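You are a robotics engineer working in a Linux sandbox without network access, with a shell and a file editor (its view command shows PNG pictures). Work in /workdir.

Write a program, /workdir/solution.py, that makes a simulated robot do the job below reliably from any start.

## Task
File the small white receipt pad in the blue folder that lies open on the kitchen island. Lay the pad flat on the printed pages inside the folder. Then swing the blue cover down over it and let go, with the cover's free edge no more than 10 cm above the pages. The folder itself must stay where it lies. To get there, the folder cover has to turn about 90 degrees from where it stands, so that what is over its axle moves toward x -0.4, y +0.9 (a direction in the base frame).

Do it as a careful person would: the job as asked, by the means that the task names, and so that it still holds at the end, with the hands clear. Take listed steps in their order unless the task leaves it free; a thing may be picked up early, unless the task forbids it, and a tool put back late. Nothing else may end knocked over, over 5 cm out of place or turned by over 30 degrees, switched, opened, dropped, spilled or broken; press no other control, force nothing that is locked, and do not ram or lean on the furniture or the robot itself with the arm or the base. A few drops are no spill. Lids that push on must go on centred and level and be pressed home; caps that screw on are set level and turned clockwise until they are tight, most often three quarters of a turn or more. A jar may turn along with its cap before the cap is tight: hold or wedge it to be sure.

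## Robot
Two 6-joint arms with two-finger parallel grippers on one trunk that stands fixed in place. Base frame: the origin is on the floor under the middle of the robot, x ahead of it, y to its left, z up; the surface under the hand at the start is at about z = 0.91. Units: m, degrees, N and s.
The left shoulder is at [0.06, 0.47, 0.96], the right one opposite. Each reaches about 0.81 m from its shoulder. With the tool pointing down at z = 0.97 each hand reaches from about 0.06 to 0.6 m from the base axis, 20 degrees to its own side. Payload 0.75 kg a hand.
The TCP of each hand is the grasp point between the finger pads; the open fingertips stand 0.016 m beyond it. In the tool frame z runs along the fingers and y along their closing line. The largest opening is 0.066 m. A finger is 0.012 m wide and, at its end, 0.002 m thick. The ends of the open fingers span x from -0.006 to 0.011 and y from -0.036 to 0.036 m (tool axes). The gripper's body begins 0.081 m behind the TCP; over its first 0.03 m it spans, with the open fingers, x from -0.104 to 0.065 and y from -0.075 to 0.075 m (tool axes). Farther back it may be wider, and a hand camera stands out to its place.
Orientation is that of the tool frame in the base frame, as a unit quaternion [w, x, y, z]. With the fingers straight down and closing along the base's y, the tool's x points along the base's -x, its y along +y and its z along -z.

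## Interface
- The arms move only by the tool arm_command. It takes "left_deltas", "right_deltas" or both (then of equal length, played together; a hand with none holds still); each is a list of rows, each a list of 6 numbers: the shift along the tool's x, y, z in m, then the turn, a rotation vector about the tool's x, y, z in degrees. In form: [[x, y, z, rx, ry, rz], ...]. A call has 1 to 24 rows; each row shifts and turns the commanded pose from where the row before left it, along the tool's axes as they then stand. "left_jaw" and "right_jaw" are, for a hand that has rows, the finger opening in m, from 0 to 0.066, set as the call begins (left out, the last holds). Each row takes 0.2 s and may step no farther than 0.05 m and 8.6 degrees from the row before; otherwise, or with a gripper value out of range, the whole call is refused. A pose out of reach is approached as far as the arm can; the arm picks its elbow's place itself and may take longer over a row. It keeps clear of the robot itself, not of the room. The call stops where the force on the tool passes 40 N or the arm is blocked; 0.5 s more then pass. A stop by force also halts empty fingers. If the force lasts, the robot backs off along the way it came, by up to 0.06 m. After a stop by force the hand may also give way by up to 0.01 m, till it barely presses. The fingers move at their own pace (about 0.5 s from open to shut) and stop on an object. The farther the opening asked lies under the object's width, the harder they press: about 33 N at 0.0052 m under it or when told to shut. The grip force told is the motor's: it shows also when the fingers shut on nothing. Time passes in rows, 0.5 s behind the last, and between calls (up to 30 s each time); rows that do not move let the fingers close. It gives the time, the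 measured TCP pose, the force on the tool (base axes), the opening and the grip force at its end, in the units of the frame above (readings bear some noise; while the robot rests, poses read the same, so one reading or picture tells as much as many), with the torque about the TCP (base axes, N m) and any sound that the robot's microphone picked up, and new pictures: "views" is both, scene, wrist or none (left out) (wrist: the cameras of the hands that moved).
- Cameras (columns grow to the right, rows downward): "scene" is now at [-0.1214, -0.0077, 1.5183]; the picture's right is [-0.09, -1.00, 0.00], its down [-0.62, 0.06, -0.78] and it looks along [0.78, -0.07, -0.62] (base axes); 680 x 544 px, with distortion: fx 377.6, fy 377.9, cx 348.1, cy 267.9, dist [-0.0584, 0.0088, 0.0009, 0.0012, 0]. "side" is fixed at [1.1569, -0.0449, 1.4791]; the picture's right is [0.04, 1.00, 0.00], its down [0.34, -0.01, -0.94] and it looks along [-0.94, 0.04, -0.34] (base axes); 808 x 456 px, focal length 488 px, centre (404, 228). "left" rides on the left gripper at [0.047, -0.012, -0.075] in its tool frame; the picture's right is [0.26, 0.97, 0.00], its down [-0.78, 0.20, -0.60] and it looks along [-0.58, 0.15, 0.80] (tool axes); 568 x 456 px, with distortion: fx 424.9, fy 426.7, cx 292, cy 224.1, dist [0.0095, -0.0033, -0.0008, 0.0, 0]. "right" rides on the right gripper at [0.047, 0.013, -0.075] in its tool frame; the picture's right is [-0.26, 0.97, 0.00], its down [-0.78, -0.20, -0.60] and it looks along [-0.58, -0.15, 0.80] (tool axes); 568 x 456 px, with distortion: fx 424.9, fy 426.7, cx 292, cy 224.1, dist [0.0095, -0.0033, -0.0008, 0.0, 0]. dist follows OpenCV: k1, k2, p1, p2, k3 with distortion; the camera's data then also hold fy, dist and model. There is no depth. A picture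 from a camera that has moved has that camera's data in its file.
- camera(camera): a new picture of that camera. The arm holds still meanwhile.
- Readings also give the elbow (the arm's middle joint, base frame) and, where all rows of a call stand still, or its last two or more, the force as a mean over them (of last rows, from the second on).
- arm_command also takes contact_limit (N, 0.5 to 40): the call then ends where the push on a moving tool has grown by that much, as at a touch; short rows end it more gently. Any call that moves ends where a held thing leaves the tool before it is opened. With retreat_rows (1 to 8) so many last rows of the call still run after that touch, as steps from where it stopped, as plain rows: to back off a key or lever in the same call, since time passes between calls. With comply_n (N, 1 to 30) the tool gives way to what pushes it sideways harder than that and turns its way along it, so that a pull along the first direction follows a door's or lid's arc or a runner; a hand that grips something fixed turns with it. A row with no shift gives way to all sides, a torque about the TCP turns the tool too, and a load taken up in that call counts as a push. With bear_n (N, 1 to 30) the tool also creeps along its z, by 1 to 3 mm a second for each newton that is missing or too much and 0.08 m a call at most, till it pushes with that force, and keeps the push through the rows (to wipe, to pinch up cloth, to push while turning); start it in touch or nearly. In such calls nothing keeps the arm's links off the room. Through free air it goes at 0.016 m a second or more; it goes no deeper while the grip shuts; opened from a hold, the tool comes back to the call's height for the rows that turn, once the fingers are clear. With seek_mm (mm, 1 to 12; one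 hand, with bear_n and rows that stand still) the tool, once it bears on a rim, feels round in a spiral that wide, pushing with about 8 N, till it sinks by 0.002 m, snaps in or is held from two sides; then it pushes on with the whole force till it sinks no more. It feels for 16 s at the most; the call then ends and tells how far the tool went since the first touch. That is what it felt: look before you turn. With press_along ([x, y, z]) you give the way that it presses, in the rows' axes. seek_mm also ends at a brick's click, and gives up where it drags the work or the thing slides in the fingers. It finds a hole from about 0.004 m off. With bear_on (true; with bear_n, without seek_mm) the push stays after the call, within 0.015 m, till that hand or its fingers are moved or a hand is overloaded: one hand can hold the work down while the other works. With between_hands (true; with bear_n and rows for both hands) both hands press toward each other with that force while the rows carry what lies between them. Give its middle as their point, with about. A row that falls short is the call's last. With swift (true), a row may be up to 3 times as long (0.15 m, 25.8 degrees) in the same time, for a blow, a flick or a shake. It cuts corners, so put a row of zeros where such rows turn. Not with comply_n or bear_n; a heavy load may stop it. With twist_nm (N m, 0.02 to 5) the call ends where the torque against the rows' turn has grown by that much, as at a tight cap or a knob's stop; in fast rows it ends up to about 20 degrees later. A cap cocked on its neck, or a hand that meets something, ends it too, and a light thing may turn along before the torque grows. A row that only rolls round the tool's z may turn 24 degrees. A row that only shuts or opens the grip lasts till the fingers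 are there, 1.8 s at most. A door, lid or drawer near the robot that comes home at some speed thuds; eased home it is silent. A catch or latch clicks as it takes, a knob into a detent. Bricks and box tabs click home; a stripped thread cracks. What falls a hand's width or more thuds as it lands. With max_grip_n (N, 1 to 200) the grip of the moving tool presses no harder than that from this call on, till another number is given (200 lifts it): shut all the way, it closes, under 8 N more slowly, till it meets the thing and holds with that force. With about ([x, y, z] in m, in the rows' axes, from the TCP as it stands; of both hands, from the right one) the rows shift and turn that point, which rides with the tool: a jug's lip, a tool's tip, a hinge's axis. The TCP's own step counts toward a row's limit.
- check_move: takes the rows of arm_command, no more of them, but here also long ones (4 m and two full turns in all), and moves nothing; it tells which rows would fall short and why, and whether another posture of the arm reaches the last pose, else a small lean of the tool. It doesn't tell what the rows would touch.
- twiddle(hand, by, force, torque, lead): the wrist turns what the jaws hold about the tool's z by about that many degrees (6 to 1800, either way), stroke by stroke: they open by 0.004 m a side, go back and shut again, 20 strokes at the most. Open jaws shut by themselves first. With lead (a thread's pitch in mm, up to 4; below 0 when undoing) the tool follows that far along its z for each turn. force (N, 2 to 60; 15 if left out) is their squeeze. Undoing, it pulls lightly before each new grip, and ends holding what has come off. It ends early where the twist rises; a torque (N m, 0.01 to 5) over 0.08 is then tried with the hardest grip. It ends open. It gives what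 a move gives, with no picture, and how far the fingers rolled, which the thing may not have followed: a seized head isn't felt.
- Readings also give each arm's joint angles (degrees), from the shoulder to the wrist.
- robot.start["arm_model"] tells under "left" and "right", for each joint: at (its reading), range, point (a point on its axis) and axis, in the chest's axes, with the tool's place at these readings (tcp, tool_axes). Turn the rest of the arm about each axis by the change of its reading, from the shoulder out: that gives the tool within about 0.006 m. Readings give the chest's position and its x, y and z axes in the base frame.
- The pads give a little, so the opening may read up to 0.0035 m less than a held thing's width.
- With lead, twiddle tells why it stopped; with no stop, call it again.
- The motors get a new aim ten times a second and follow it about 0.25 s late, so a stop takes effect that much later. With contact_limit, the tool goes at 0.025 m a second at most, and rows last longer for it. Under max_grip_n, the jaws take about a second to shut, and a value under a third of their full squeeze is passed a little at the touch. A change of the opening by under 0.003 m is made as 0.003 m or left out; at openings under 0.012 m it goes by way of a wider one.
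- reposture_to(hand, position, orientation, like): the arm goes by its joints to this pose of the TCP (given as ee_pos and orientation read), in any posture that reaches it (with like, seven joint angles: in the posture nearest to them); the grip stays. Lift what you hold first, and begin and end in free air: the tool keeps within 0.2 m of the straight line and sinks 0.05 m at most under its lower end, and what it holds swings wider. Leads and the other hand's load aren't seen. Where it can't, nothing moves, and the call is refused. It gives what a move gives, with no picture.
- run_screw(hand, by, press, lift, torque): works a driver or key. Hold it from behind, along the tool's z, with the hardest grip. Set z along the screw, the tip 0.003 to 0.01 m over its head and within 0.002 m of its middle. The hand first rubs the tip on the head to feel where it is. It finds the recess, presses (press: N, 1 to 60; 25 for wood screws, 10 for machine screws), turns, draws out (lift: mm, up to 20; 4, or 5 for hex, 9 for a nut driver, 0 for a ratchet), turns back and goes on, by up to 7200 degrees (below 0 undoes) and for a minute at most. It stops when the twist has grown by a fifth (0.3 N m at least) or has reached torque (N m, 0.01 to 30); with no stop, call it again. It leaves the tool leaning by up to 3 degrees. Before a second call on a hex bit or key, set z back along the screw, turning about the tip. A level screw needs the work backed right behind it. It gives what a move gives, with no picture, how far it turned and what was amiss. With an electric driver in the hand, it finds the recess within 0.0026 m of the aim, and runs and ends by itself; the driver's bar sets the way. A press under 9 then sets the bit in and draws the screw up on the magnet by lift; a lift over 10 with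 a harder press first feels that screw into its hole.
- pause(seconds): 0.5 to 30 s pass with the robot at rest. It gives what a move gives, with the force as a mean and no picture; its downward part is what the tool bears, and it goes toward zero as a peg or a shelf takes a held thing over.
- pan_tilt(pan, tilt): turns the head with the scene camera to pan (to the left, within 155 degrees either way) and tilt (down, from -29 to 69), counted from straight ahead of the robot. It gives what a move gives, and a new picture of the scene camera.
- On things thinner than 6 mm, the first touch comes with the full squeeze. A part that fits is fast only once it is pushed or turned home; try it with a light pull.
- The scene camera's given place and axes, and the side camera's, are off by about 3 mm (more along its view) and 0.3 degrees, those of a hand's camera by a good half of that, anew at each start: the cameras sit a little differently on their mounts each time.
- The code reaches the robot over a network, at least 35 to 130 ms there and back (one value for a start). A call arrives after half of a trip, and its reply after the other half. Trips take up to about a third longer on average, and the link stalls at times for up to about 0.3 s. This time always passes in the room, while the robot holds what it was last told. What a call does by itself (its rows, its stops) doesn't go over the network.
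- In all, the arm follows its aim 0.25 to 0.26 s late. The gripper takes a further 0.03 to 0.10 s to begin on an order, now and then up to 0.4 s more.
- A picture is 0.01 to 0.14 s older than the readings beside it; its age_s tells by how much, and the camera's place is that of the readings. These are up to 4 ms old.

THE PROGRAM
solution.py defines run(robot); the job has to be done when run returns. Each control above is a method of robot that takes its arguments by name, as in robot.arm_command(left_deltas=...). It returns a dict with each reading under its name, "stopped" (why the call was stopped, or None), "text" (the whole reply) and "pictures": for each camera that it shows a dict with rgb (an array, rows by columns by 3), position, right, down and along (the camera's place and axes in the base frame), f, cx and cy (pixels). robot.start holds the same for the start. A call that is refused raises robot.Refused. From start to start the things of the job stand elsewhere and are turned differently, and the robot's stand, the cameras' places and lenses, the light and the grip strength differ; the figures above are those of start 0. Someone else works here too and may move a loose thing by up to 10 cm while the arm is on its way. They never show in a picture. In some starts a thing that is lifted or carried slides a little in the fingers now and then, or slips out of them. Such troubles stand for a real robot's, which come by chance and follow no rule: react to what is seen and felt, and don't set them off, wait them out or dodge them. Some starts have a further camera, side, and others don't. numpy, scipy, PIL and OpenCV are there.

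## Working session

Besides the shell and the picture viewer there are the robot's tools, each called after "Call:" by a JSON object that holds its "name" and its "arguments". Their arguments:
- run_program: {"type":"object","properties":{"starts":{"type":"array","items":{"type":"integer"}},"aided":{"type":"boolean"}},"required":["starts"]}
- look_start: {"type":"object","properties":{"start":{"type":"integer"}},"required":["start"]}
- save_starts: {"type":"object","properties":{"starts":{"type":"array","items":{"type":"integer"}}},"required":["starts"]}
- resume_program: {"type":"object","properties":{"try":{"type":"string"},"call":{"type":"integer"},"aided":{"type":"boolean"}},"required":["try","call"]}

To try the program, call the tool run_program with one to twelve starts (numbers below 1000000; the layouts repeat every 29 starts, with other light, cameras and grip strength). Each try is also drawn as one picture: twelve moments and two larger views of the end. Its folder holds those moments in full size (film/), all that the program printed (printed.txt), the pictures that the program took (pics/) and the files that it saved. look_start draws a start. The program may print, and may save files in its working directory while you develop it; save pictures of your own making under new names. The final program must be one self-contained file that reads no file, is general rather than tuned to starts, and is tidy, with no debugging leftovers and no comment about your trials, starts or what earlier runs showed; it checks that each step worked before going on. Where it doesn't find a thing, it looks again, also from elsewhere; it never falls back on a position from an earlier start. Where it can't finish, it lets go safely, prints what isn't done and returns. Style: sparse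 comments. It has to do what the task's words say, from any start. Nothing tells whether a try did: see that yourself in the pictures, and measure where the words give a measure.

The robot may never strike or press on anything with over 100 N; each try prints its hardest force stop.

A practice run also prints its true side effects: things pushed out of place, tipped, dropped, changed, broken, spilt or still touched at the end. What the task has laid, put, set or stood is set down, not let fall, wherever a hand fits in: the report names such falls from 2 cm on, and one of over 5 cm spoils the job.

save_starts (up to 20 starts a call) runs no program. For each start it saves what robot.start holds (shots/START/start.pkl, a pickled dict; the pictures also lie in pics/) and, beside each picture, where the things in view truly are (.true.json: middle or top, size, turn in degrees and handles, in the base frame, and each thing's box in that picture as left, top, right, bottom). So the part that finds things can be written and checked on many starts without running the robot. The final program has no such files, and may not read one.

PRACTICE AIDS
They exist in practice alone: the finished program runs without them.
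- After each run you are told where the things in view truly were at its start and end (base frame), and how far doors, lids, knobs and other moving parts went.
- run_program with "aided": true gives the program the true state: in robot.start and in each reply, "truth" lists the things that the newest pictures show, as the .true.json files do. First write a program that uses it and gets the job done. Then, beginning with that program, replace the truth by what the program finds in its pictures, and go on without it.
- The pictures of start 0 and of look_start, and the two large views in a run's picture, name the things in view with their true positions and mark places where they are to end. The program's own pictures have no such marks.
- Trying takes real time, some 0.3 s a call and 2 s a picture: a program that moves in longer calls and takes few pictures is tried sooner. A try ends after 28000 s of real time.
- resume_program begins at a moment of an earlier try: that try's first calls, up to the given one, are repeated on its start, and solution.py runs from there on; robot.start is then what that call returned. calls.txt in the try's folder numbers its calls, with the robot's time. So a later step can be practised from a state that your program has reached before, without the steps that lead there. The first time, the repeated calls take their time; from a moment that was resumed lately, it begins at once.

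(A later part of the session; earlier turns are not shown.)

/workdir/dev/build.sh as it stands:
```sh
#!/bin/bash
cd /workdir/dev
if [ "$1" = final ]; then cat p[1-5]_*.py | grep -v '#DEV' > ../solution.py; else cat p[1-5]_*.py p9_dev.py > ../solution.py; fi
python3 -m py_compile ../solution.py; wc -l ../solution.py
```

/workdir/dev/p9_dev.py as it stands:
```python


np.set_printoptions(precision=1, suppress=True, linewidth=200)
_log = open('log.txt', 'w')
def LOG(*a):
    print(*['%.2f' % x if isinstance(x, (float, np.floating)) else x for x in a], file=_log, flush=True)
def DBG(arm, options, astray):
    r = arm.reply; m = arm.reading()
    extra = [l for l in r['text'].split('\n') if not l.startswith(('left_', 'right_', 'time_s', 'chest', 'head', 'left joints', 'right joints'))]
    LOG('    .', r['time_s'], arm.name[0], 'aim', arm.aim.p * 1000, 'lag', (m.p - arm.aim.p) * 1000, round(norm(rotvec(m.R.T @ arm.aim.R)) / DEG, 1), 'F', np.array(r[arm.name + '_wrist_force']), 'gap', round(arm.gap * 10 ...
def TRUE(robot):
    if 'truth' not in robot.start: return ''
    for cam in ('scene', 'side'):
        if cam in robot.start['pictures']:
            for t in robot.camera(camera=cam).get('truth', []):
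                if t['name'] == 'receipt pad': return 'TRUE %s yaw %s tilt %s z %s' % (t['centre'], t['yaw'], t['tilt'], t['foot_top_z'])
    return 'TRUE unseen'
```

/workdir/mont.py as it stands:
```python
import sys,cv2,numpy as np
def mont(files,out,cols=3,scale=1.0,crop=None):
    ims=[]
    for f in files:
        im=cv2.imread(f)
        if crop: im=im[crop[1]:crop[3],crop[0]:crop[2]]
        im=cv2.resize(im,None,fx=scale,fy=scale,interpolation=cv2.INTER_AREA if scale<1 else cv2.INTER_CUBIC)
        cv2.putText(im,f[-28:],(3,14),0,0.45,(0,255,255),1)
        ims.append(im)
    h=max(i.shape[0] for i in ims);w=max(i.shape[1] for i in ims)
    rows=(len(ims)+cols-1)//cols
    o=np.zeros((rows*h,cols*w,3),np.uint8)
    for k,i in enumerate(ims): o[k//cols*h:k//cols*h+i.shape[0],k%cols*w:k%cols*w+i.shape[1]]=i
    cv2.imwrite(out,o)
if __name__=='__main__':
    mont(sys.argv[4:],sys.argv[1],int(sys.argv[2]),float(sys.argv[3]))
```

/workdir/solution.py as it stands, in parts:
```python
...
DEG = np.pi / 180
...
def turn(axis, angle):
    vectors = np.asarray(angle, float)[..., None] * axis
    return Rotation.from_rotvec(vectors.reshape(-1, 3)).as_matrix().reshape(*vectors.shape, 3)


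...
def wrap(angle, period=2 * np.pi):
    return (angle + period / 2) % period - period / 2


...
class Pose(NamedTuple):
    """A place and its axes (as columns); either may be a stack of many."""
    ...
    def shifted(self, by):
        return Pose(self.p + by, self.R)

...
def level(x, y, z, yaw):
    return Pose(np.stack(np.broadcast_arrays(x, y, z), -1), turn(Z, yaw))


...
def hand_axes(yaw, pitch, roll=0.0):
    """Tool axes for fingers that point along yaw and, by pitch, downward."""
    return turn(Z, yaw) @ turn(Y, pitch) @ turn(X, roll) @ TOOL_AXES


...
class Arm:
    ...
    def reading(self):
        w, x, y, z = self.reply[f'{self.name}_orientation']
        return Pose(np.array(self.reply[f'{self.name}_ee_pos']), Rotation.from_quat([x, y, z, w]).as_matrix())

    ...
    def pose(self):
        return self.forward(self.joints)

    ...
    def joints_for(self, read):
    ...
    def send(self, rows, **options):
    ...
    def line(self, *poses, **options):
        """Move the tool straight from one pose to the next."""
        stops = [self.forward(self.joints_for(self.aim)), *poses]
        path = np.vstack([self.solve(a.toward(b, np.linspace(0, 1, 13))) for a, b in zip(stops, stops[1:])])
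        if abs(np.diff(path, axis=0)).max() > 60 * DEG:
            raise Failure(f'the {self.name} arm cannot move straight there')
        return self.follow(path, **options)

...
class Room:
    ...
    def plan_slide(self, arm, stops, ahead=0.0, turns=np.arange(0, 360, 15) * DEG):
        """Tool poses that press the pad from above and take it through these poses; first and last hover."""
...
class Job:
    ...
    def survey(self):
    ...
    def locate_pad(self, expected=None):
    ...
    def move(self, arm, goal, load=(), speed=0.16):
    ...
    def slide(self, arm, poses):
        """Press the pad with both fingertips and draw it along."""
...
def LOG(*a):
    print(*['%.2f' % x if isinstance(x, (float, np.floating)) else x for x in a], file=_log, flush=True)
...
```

Call:
{"name": "run_program", "arguments": {"starts": [5], "aided": true}}

```text
start 5: the program ran to its end; ended at 132 s after 76 calls; force stops 0; side effects: none; picture: runs/007_start5/film.png
truly, at the start (base frame, m): receipt pad middle [0.351, -0.302, 0.914], turned -116.0 degrees; blue folder middle [0.439, -0.011, 0.923], turned -100.0 degrees; folder cover middle [0.47, 0.17, 1.092], turned to 100.0 degrees (shut 0.0, open 170.0); blood orange half middle [0.62, 0.527, 0.939], turned -90.0 degrees; hickory nut middle [0.617, -0.53, 0.924], turned -90.0 degrees; chestnut middle [0.618, -0.575, 0.924], turned -90.0 degrees; orange half middle [0.62, 0.613, 0.941], turned -90.0 degrees; nut dish middle [0.64, -0.552, 0.922], turned -90.0 degrees; tablet middle [0.595, -0.275, 0.917], turned -90.0 degrees; black walnut middle [0.662, -0.529, 0.931], turned -90.0 degrees; walnut middle [0.663, -0.574, 0.929], turned -90.0 degrees; tablet middle [0.62, -0.293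, 0.917], turned -90.0 degrees; dish cloth middle [0.653, 0.348, 0.913], its own corners [[0.564, 0.441, 0.913], [0.559, 0.264, 0.913], [0.736, 0.257, 0.913], [0.742, 0.434, 0.913]], 100% lying open; maple board middle [0.665, 0.57, 0.917], turned -90.0 degrees; tablet middle [0.605, -0.246, 0.917], turned -90.0 degrees
truly, at the end (base frame, m): receipt pad middle [0.299, -0.27, 0.914], turned -94.0 degrees; blue folder middle [0.437, -0.012, 0.923], turned -100.0 degrees; folder cover middle [0.437, -0.011, 0.953], turned to 5.2 degrees (shut 0.0, open 170.0); blood orange half middle [0.62, 0.527, 0.939], turned -90.0 degrees; hickory nut middle [0.617, -0.53, 0.924], turned -90.0 degrees; chestnut middle [0.618, -0.575, 0.924], turned -90.0 degrees; orange half middle [0.62, 0.613, 0.941], turned -90.0 degrees; nut dish middle [0.64, -0.552, 0.922], turned -90.0 degrees; tablet middle [0.595, -0.275, 0.917], turned -90.0 degrees; black walnut middle [0.662, -0.529, 0.931], turned -90.0 degrees; tablet middle [0.62, -0.293, 0.917], turned -90.0 degrees; walnut middle [0.663, -0.574, 0.929], turned -90.0 degrees; dish cloth middle [0.653, 0.348, 0.913], its own corners [[0.564, 0.441, 0.913], [0.559, 0.264, 0.913], [0.736, 0.257, 0.913], [0.742, 0.434, 0.913]], 100% lying open; maple board middle [0.665, 0.57, 0.917], turned -90.0 degrees; tablet middle [0.605, -0.246, 0.917], turned -90.0 degrees; tablet saucer middle [0.62, -0.267, 0.915], turned -90.0 degrees
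truly, parts that move: folder cover turns from 0 (shut) to 170 (open) degrees: 100 at the start, 5.2 to 100 on the way, 5.2 at the end; island tool top drawer slides from 0 (shut) to 368 (open) mm: 0 at the start, 0 to 0 on the way, 0 at the end; island pill drawer slides from 0 (shut) to 368 (open) mm: 0 at the start, 0 to 0 on the way, 0 at the end; Sunday lid turns from 0 (shut) to 125 (open) degrees: -0 at the start, -0 to -0 on the way, -0 at the end; Saturday lid turns from 0 (shut) to 125 (open) degrees: -0 at the start, -0 to -0 on the way, -0 at the end; Friday lid turns from 0 (shut) to 125 (open) degrees: -0 at the start, -0 to -0 on the way, -0 at the end; Thursday lid turns from 0 (shut) to 125 (open) degrees: -0 at the start, -0 to -0 on the way, -0 at the end; Wednesday lid turns from 0 (shut) to 125 (open) degrees: -0 at the start, -0 to -0 on the way, -0 at the end
```

```bash
cd /workdir; d=$(ls -d runs/* | tail -1); cut -c1-200 $d/log.txt
```

```text
folder [449.2  -7.4 936. ] -100.11 100.42 edge [ 273.2 -109.4  910. ] 0.00
sight right [5.9 0.7 0.8] [-5.7  0.3  0.4]
    . 8.00 r aim [ 302.1 -483.3 1069. ] lag [-0.1  0.2  3.5] 1.10 F [ 0.8 -0.8  5.9] gap 66.00  
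sight right [-2.3 -4.   1.7] [-0.3  0.3 -0.3]
    . 13.10 r aim [ 320.3 -363.2 1056.6] lag [ 2.8 -1.  -4.3] 1.20 F [12.1  3.   5.7] gap 66.00  
    . 16.30 r aim [ 305.7 -253.2 1081.4] lag [ 3.   0.2 -6.4] 1.20 F [12.2  4.5  5.9] gap 66.00  
sight right [ 0.  -0.5 -1.6] [0.1 0.6 0.1]
edge fit 3.21 0.08 30 0.77
edge [ 276.5 -376.1  910. ] 0.08
folder [449.3  -7.4 936. ] -100.11 100.42
pad 0.65 [ 356.2 -305.5  918. ] 154.29 TRUE [0.351, -0.302, 0.914] yaw -116.0 tilt 0 z [0.91, 0.918]
roll -1.57 spot [ 294.3 -270.   918. ] 2.30
    . 21.90 r aim [ 345.4 -297.1  979.6] lag [-1.2  0.5  0.2] 0.50 F [-10.5  -5.5  -5.7] gap 66.00  
    . 23.30 r aim [ 345.4 -297.1  979.6] lag [-0.7 -0.5  0.1] 0.40 F [-5.  -1.5  0.4] gap 55.90  
sight right [ 2.3 -1.1  0.4] [ 0.2  0.4 -0.1]
    . 26.70 r aim [ 344.6 -297.4  942.3] lag [ 1.9 -0.8  3.4] 0.50 F [0.3 0.7 7.1] gap 55.90  
    . 27.90 r aim [ 342.9 -296.8  939.4] lag [ 2.6 -1.7  3.1] 0.60 F [2.4 0.4 7.1] gap 55.90  
    . 29.60 r aim [ 344.7 -297.8  928.3] lag [ 2.  -0.2  8. ] 0.80 F [-1.  -1.4 17.6] gap 56.40  
press [ 2.1 -0.4  2.1]
    . 32.00 r aim [ 331.4 -262.8  928.3] lag [ 5.2 -7.2  8.3] 1.80 F [ -7.1 -13.   11.3] gap 55.90  
slid [ 5.2 -7.2  2.6]
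    . 33.90 r aim [ 336.4 -269.7  948.6] lag [-0.5 -1.4 -7.7] 1.30 F [-1.3  0.3 -7.8] gap 55.90  
    . 35.30 r aim [ 330.6 -261.5  994.3] lag [  0.5  -2.4 -12.6] 1.80 F [ 1.9  0.8 -8.3] gap 55.90  
folder [449.5  -7.3 936. ] -100.14 100.42
pad 0.51 [ 344.8 -285.4  918. ] 162.11 TRUE [0.341, -0.282, 0.914] yaw -107.0 tilt 0 z [0.91, 0.918]
    . 39.00 r aim [ 356.3 -284.4  979.3] lag [-1.4 -0.6  2.5] 0.40 F [-4.3 -1.9  3.2] gap 55.90  
sight right [-0.3  1.2 -1.2] [ 0.   0.1 -0. ]
    . 42.50 r aim [ 357.3 -285.6  943.2] lag [1.8 0.2 3.6] 0.70 F [0.7 1.5 6.3] gap 55.90  
    . 43.70 r aim [ 355.8 -285.9  940.2] lag [ 1.6 -0.3  3.1] 0.60 F [3.  0.8 6. ] gap 55.90  
    . 45.40 r aim [ 357.5 -286.   929.2] lag [ 1.  -0.7  7. ] 0.60 F [-0.3  1.9 14.7] gap 55.90  
press [ 1.1 -0.8  1.1]
    . 47.60 r aim [ 306.5 -263.6  929. ] lag [10.1 -4.3  7.1] 2.10 F [15.5  2.5 17.4] gap 55.90  
slid [10.1 -4.2  1.4]
    . 49.50 r aim [ 316.4 -267.6  948.1] lag [-0.4 -0.9 -6. ] 1.00 F [-4.3 -2.4 -7.8] gap 55.90  
    . 50.90 r aim [ 305.4 -262.4  995. ] lag [  0.2  -2.4 -11.4] 1.60 F [ 2.6  0.3 -8.9] gap 55.90  
folder [449.5  -7.3 936. ] -100.16 100.47
pad 0.65 [ 267.  -271.2  918. ] -3.54 TRUE [0.299, -0.27, 0.914] yaw -94.0 tilt 0 z [0.91, 0.918]
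    . 56.10 r aim [ 163.5 -287.9  980.1] lag [ 1.3  0.4 -3.3] 1.50 F [-3.  10.5 -6.4] gap 55.90  
sight right [ 2.1 -8.1 -0.5] [-0.4  0.4  0.4]
    . 59.70 r aim [ 161.3 -285.2  914.8] lag [ 2.1 -0.9  1.7] 0.60 F [0.  1.1 6.7] gap 55.90  
    . 61.00 r aim [ 159.6 -284.6  913.6] lag [ 2.7 -1.7  1.7] 0.80 F [ 3.2 -3.7  6.4] gap 55.90  
    . 63.60 r aim [ 216.7 -289.1  915. ] lag [ 1.2 -0.6 -2.5] 1.80 F [ -4.1   9.5 -11.3] gap 55.90  
    . 64.90 r aim [ 215.9 -288.8  917.1] lag [ 2.1 -0.8 -3.3] 1.70 F [ -1.3   6.9 -12.1] gap 55.90  
    . 66.50 r aim [ 215.9 -288.8  917.1] lag [ 2.1 -0.8 -3.3] 1.70 F [ -1.1   7.  -11.2] gap 0.00  
shut TRUE [0.299, -0.27, 0.914] yaw -94.0 tilt 0 z [0.91, 0.918]
    . 69.30 r aim [ 256.2 -289.   975.9] lag [ 0.6 -4.3 -4.5] 1.90 F [ -2.9   1.1 -10.2] gap 0.00  
lifted [ 266.6 -275.1  983.9] TRUE [0.299, -0.27, 0.914] yaw -94.0 tilt 0 z [0.91, 0.918]
    . 74.50 r aim [ 418.5  -16.2 1022.5] lag [-1.1 -1.8 -3.8] 1.20 F [ -9.9 -15.4  -1.4] gap 0.00  
no sight
carried [ 427.2  -12.2 1028.5] TRUE [0.299, -0.27, 0.914] yaw -94.0 tilt 0 z [0.91, 0.918]
    . 78.10 r aim [419.  -17.4 992.6] lag [-0.7  0.1  1.3] 0.60 F [0.7 1.3 5.9] gap 0.00  
rest [ 427.4  -10.9 1003.9] TRUE [0.299, -0.27, 0.914] yaw -94.0 tilt 0 z [0.91, 0.918]
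    . 79.70 r aim [419.  -17.4 992.6] lag [-1.2 -0.2  0.6] 0.40 F [-2.  -0.5  3.3] gap 20.10  
    . 81.30 r aim [419.  -17.4 992.6] lag [-1.  -0.2  0.7] 0.60 F [-0.3  2.7  6. ] gap 35.00  
    . 82.70 r aim [419.  -17.4 992.6] lag [-0.9 -0.7  0.1] 0.60 F [0.2 3.3 6.2] gap 50.00  
    . 84.20 r aim [419.  -17.4 992.6] lag [-0.8 -0.6 -0.5] 0.60 F [-2.3 -3.8  3.4] gap 66.00  
open TRUE [0.299, -0.27, 0.914] yaw -94.0 tilt 0 z [0.91, 0.918]
    . 86.10 r aim [409.5 -16.1 970.7] lag [-1.  -0.3 -3.1] 0.70 F [ -8.6 -17.4  -2.8] gap 66.00  
low TRUE [0.299, -0.27, 0.914] yaw -94.0 tilt 0 z [0.91, 0.918]
    . 88.50 r aim [374.7 -22.7 970.2] lag [10.  -2.3 -5.3] 1.50 F [10.9 15.6  4.8] gap 64.90  
out TRUE [0.299, -0.27, 0.914] yaw -94.0 tilt 0 z [0.91, 0.918]
    . 90.50 r aim [ 368.8  -22.  1019.9] lag [  1.4  -0.6 -26.9] 3.00 F [ 1.2  1.3 -9.3] gap 66.00  
    . 94.90 r aim [ 300.2 -470.4 1158.2] lag [ 4.5  1.3 -4.5] 0.50 F [11.9  1.   8. ] gap 66.00  
folder [448.1  -7.8 936. ] -99.99 100.35
pad 0.69 [ 303.9 -273.8  918. ] 175.91 TRUE [0.299, -0.27, 0.914] yaw -94.0 tilt 0 z [0.91, 0.918]
sight left [ 2.5  6.7 -0.8] [ 0.7 -2.  -1.4]
    . 102.90 l aim [ 411.1  434.1 1082. ] lag [-1.  -0.   2.8] 0.70 F [-0.6 -0.1  5.5] gap 66.00  
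sight left [1.8 1.8 1.8] [-0.7  0.4 -0.4]
    . 106.40 l aim [ 411.1  434.1 1082. ] lag [-0.6  0.3  2.5] 0.50 F [-2.5 -0.4  1.8] gap 0.00  
    . 109.50 l aim [ 487.7  261.9 1198.9] lag [-1.3  1.1 -4.2] 1.00 F [-14.1   2.4  -5.4] gap 0.00  
    . 114.40 l aim [ 444.8   12.6 1181.5] lag [-0.1  1.4 -3.5] 0.90 F [-6.2  6.2 -2.2] gap 0.00  
    . 118.80 l aim [ 419.5 -121.1  982.8] lag [ 0.9  1.  -0.9] 0.70 F [ 2.  -1.5  5.1] gap 0.00  
    . 120.70 l aim [ 419.9 -121.2 1032.6] lag [ 1.1  1.1 -7.5] 0.90 F [-17.9  23.8  -7.1] gap 0.00  
    . 131.50 l aim [ 300.6  469.8 1157.7] lag [ 2.6 -2.5 -5.2] 1.00 F [ 1.4 -1.  -7.8] gap 0.00  
folder [441.  -11.2 936. ] -100.47 6.00
```

```bash
cd /workdir; d=$(ls -d runs/* | tail -1); ls $d/pics/*.png | xargs -n1 basename | tr '\n' ' '; 
```

```text
000_left.png 000_right.png 000_scene.png 000_side.png 002_right.png 006_right.png 011_right.png 012_scene.png 013_scene.png 018_right.png 027_scene.png 028_scene.png 031_right.png 040_scene.png 041_scene.png 045_right.png 048_right.png 048_scene.png 051_scene.png 052_right.png 052_scene.png 053_scene.png 057_right.png 058_scene.png 060_scene.png 066_scene.png 068_scene.png 070_scene.png 074_scene.png 075_scene.png 077_left.png 081_left.png 091_scene.png 
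```

```bash
cd /workdir; d=$(ls -d runs/* | tail -1); python3 mont.py pics/m1.jpg 3 0.8 $d/pics/{011_right,040_scene,045_right,048_scene,057_right,060_scene}.png
```

```text
(no output)
```

View /workdir/pics/m1.jpg

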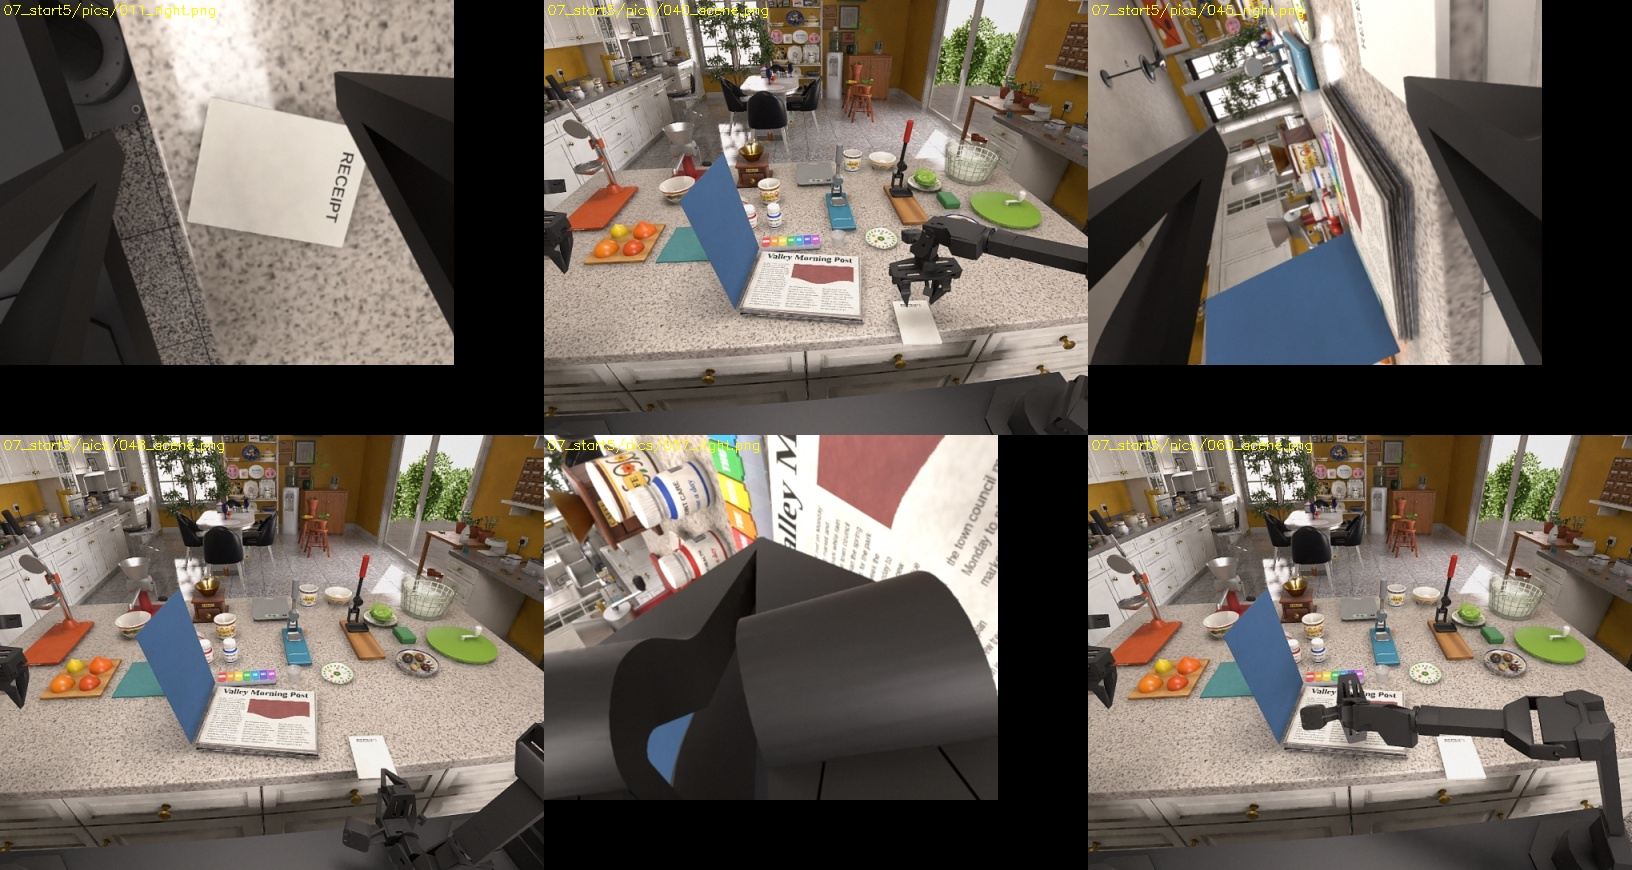

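```bash
cd /workdir/dev; ./build.sh; cat >> ../solution.py <<'E'
def DBG(*a): pass
def run(robot):
    job=Job(robot);job.survey();arm=job.right;room=job.room
    def lag(tag):
        LOG(tag,'q',arm.joints/DEG,'lagq',(arm.joints-arm.joints_for(arm.aim))/DEG,'lag',(arm.reading().p-arm.aim.p)*1000)
    global SLIDE_JAW
    SLIDE_JAW=.066
    for ahead,ang,d in((0,40,0),(.045,-40,0),(.045,40,0),(.03,-40,-.06),(.045,60,.06)):
        pad=job.locate_pad();pad=level(*pad.p,wrap(pad.yaw-1,np.pi)+1)
        pv=pad.p+pad.R[:,0]*ahead;st=[]
        for s in np.linspace(0,1,5):
            R=turn(Z,pad.yaw+s*ang*DEG);st.append(Pose(pv+s*d*Y-R[:,0]*ahead,R))
        LOG('--- twist',ahead,ang,d)
        job.slide(arm,room.plan_slide(arm,st,ahead,[0,np.pi])[1]);arm.line(arm.pose.shifted(.1*Z))
    job.locate_pad()
    for p,R in (([.42,-.45,1.05],hand_axes(0,90*DEG)),([.43,0,1.08],hand_axes(30*DEG,35*DEG,-90*DEG)),([.2,-.25,1.],hand_axes(0,15*DEG,-90*DEG))):
        P=Pose(np.array(p),R);job.move(arm,P);lag('arrive')
        for name,d in(('up',.04*Z),('down',0*Z),('back',-.035*X),('fwd',0*Z),('left',.03*Y),('right',0*Z),('up1',.01*Z),('up2',.02*Z)):
            arm.line(P.shifted(d),speed=.04);lag(name)
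            if name in('up','back'):arm.send(np.zeros((10,6)));lag('  hold')
E
```

```text
995 ../solution.py
```

Call:
{"name": "run_program", "arguments": {"starts": [17], "aided": true}}

```text
start 17: the program ran to its end; ended at 184 s after 109 calls; force stops 0; side effects: none; picture: runs/008_start17/film.png
truly, at the start (base frame, m): receipt pad middle [0.465, -0.363, 0.914], turned 91.0 degrees; blue folder middle [0.42, 0.036, 0.923], turned -91.0 degrees; folder cover middle [0.424, 0.22, 1.092], turned to 100.0 degrees (shut 0.0, open 170.0); blood orange half middle [0.67, 0.527, 0.939], turned -90.0 degrees; chestnut middle [0.668, -0.473, 0.924], turned -90.0 degrees; hickory nut middle [0.667, -0.428, 0.924], turned -90.0 degrees
truly, at the end (base frame, m): receipt pad middle [0.453, -0.389, 0.914], turned 107.0 degrees; blue folder middle [0.42, 0.036, 0.923], turned -91.0 degrees; folder cover middle [0.424, 0.22, 1.092], turned to 100.0 degrees (shut 0.0, open 170.0); island pill drawer middle [0.518, -0.242, 0.771], slid to 0.0 (shut 0.0, open 0.368); blood orange half middle [0.67, 0.527, 0.939], turned -90.0 degrees
truly, parts that move: folder cover turns from 0 (shut) to 170 (open) degrees: 100 at the start, 100 to 100 on the way, 100 at the end; island tool top drawer slides from 0 (shut) to 368 (open) mm: 0 at the start, 0 to 0 on the way, 0 at the end; island pill drawer slides from 0 (shut) to 368 (open) mm: 0 at the start, 0 to 0 on the way, 0 at the end; Sunday lid turns from 0 (shut) to 125 (open) degrees: -0 at the start, -0 to -0 on the way, -0 at the end; Saturday lid turns from 0 (shut) to 125 (open) degrees: -0 at the start, -0 to -0 on the way, -0 at the end; Friday lid turns from 0 (shut) to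 125 (open) degrees: -0 at the start, -0 to -0 on the way, -0 at the end; Thursday lid turns from 0 (shut) to 125 (open) degrees: -0 at the start, -0 to -0 on the way, -0 at the end; Wednesday lid turns from 0 (shut) to 125 (open) degrees: -0 at the start, -0 to -0 on the way, -0 at the end
```

```bash
cd /workdir; d=$(ls -d runs/* | tail -1); grep -v '^folder' $d/log.txt | cut -c1-200
```

```text
sight right [ 9.1 -3.1  5. ] [-1.4  1.   0.1]
sight right [-0.9 -6.5  0.5] [ 0.6 -0.4  0.1]
sight right [-2.7  1.7 -2.7] [-0.4  0.8  0.4]
edge fit 4.11 -0.20 32 0.67
edge [ 330.5 -361.4  910. ] -0.20
pad 0.25 [362.4 -46.8 944. ] 88.67 TRUE [0.465, -0.363, 0.914] yaw 91.0 tilt 0 z [0.91, 0.918]
sight right [2.9 0.7 2.1] [-0.1  0.7  0. ]
pad (hand) 0.61 [ 476.2 -369.   918. ] -178.45
--- twist 0 40 0
sight right [ 3.1  1.4 -0.1] [-0.2 -0.1 -0.1]
press [ 2.  -0.5  3.6]
slid [4.  3.2 3.5]
pad 0.64 [ 482.9 -368.8  918. ] 6.38 TRUE [0.472, -0.364, 0.914] yaw 96.0 tilt 0 z [0.91, 0.918]
--- twist 0.04 -40 0
sight right [ 0.8  1.4 -0.8] [-0.2 -0.3 -0.1]
press [1.5 0.5 2.8]
slid [ 6.4 -5.2  3.3]
pad 0.63 [ 470.  -360.5  918. ] 1.08 TRUE [0.459, -0.356, 0.914] yaw 91.0 tilt 0 z [0.91, 0.918]
--- twist 0.04 40 0
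sight right [ 1.4 -0.  -0.9] [-0.2  0.1  0. ]
press [ 0.5 -0.1  2.3]
slid [ 3.4 -1.3  2.3]
pad 0.63 [ 485.2 -371.8  918. ] 16.50 TRUE [0.474, -0.367, 0.914] yaw 107.0 tilt 0 z [0.91, 0.918]
--- twist 0.03 -40 -0.06
sight right [ 0.5 -0.4  0.3] [ 0.   0.1 -0. ]
press [ 2.1 -0.1  2.8]
slid [4.1 8.5 3.3]
pad 0.65 [ 472.5 -410.7  918. ] -1.07 TRUE [0.461, -0.405, 0.914] yaw 90.0 tilt 0 z [0.91, 0.918]
--- twist 0.04 60 0.06
sight right [1.5 0.5 1.3] [ 0.2  0.3 -0.4]
press [1.6 0.3 3.4]
slid [ 2.8 -8.2  3.5]
pad 0.62 [ 464.  -393.9  918. ] 17.34 TRUE [0.453, -0.389, 0.914] yaw 107.0 tilt 0 z [0.91, 0.918]
arrive q [ 3.6 79.7 83.4  1.1 86.2  3.2] lagq [ 0.1 -1.5 -0.9 -0.2  0.5 -0.5] lag [ 3.7  0.2 -4.7]
up q [ 3.4 79.8 76.7  1.2 93.4  3.9] lagq [-0.1 -1.1  0.3 -0.2  0.   0.2] lag [ 1.5 -1.5 -8.6]
  hold q [ 3.4 79.8 76.6  1.2 93.5  3.9] lagq [-0.1 -1.2  0.2 -0.2  0.1  0.2] lag [ 1.6 -1.5 -8.3]
down q [ 3.4 80.1 83.9  1.1 85.9  3.8] lagq [-0.1 -1.  -0.4 -0.2  0.2  0. ] lag [ 2.1 -1.4 -4.4]
back q [ 3.7 86.9 91.3  1.1 85.3  4.1] lagq [-0.2 -0.8 -0.2 -0.2  0.3 -0. ] lag [ 1.3 -1.8 -3.5]
  hold q [ 3.7 86.9 91.3  1.1 85.3  4.1] lagq [-0.2 -0.8 -0.2 -0.2  0.2 -0. ] lag [ 1.2 -1.8 -3.6]
fwd q [ 3.6 81.5 84.7  1.2 85.6  4. ] lagq [ 0.1  0.3  0.4 -0.2 -0.2  0.3] lag [-1.7 -0.  -0.4]
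left q [ 8.3 80.9 83.7  1.2 85.9  8.6] lagq [-0.1  0.4  0.2 -0.2  0.1 -0. ] lag [-1.2 -1.4  1.3]
right q [ 3.7 80.9 83.6  1.2 86.1  4. ] lagq [ 0.1 -0.3 -0.6 -0.2  0.4  0.3] lag [1.2 0.4 1.5]
up1 q [ 3.6 80.8 82.4  1.2 87.8  3.9] lagq [ 0.1 -0.4  0.  -0.1  0.2  0.2] lag [-0.2  0.2 -2.6]
up2 q [ 3.6 80.9 80.8  1.2 89.7  3.9] lagq [ 0.  -0.3  0.3 -0.1  0.2  0.2] lag [-1.  -0.3 -3.4]
arrive q [ 61.1  61.7  69.2 -39.8  39.4 -37.4] lagq [ 0.2  0.4  0.9 -0.5  0.8  0.4] lag [-2.1 -4.3 -3.1]
up q [ 61.   61.5  61.4 -34.5  45.  -44.8] lagq [ 0.1 -0.1  0.2 -0.1  0.5 -0.4] lag [-0.9 -0.8 -3.9]
  hold q [ 61.   61.5  61.3 -34.7  45.  -44.9] lagq [ 0.1 -0.2  0.1 -0.3  0.6 -0.5] lag [-0.2 -0.9 -3.2]
down q [ 61.1  61.1  67.6 -39.3  39.5 -38.2] lagq [ 0.2 -0.1 -0.7 -0.   0.9 -0.5] lag [-0.   0.1  2.2]
back q [ 64.9  62.4  72.6 -43.7  40.5 -31.9] lagq [-0.1 -2.  -0.3 -0.4  0.2 -0.2] lag [  3.5   2.7 -17.2]
  hold q [ 64.9  62.4  72.7 -43.7  40.5 -31.9] lagq [-0.1 -2.  -0.3 -0.4  0.2 -0.2] lag [  3.4   2.6 -17.2]
fwd q [ 61.2  61.1  68.7 -39.9  39.4 -37.6] lagq [ 0.3 -0.1  0.3 -0.6  0.8  0.1] lag [-1.9 -1.1 -4.7]
left q [ 62.6  55.7  60.4 -39.   42.4 -38.6] lagq [-0.   0.   0.6 -0.5  0.4  0.1] lag [ 0.4 -2.8 -4.5]
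right q [ 61.3  59.   67.7 -39.3  39.6 -38.2] lagq [ 0.4 -2.2 -0.6 -0.   1.  -0.5] lag [ -0.    4.5 -20.1]
up1 q [ 61.   59.5  67.3 -38.3  40.3 -39.7] lagq [ 0.2 -2.   0.6 -0.3  0.3 -0.2] lag [  0.5   1.8 -24.8]
up2 q [ 61.1  59.5  65.4 -37.2  41.9 -41.1] lagq [ 0.2 -2.1  0.4 -0.5  0.5  0.2] lag [  1.1   2.3 -25.2]
arrive q [105.8  85.8 132.4 -66.7  88.7  46.9] lagq [-0.4 -0.4  0.  -0.1  0.2 -0.8] lag [ 1.9 -1.  -0.5]
up q [106.   91.7 129.5 -67.   92.4  38.4] lagq [-0.2 -0.8  0.8 -0.1  0.2 -0.1] lag [ 1.8 -3.  -4.4]
  hold q [106.   91.7 129.5 -67.   92.4  38.4] lagq [-0.2 -0.8  0.8 -0.1  0.2 -0.1] lag [ 1.7 -3.  -4.3]
down q [106.3  87.  132.5 -66.8  88.9  46.9] lagq [ 0.1  0.8  0.2 -0.3  0.4 -0.8] lag [ 0.4 -1.   3.8]
back q [113.9  84.3 130.8 -61.2  93.8  49.5] lagq [-0.2  0.3  0.9 -0.4  0.2 -0.3] lag [ 3.  -3.8 -0.2]
  hold q [113.9  84.3 130.8 -61.1  93.9  49.5] lagq [-0.2  0.2  0.9 -0.3  0.2 -0.3] lag [ 2.7 -3.8 -0.2]
fwd q [106.1  85.5 132.3 -66.6  89.3  47.2] lagq [-0.1 -0.6 -0.  -0.1  0.8 -0.5] lag [ 0.8 -1.1  0.3]
left q [104.5  81.4 127.5 -67.8  88.3  46.6] lagq [0.2 0.1 0.9 0.  0.7 0.1] lag [ 0.8 -5.4 -0.3]
right q [106.2  85.2 132.3 -67.   88.8  47.5] lagq [-0.  -1.  -0.  -0.4  0.3 -0.2] lag [ 0.4  1.  -1.3]
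up1 q [106.2  86.8 132.2 -67.   89.6  45.6] lagq [ 0.  -1.1  0.7 -0.4  0.2  0.3] lag [ 1.1 -1.9 -4.1]
up2 q [106.1  88.7 131.4 -67.   90.5  43. ] lagq [-0.1 -0.8  0.7 -0.4  0.1 -0. ] lag [ 1.3 -2.  -3.4]
```

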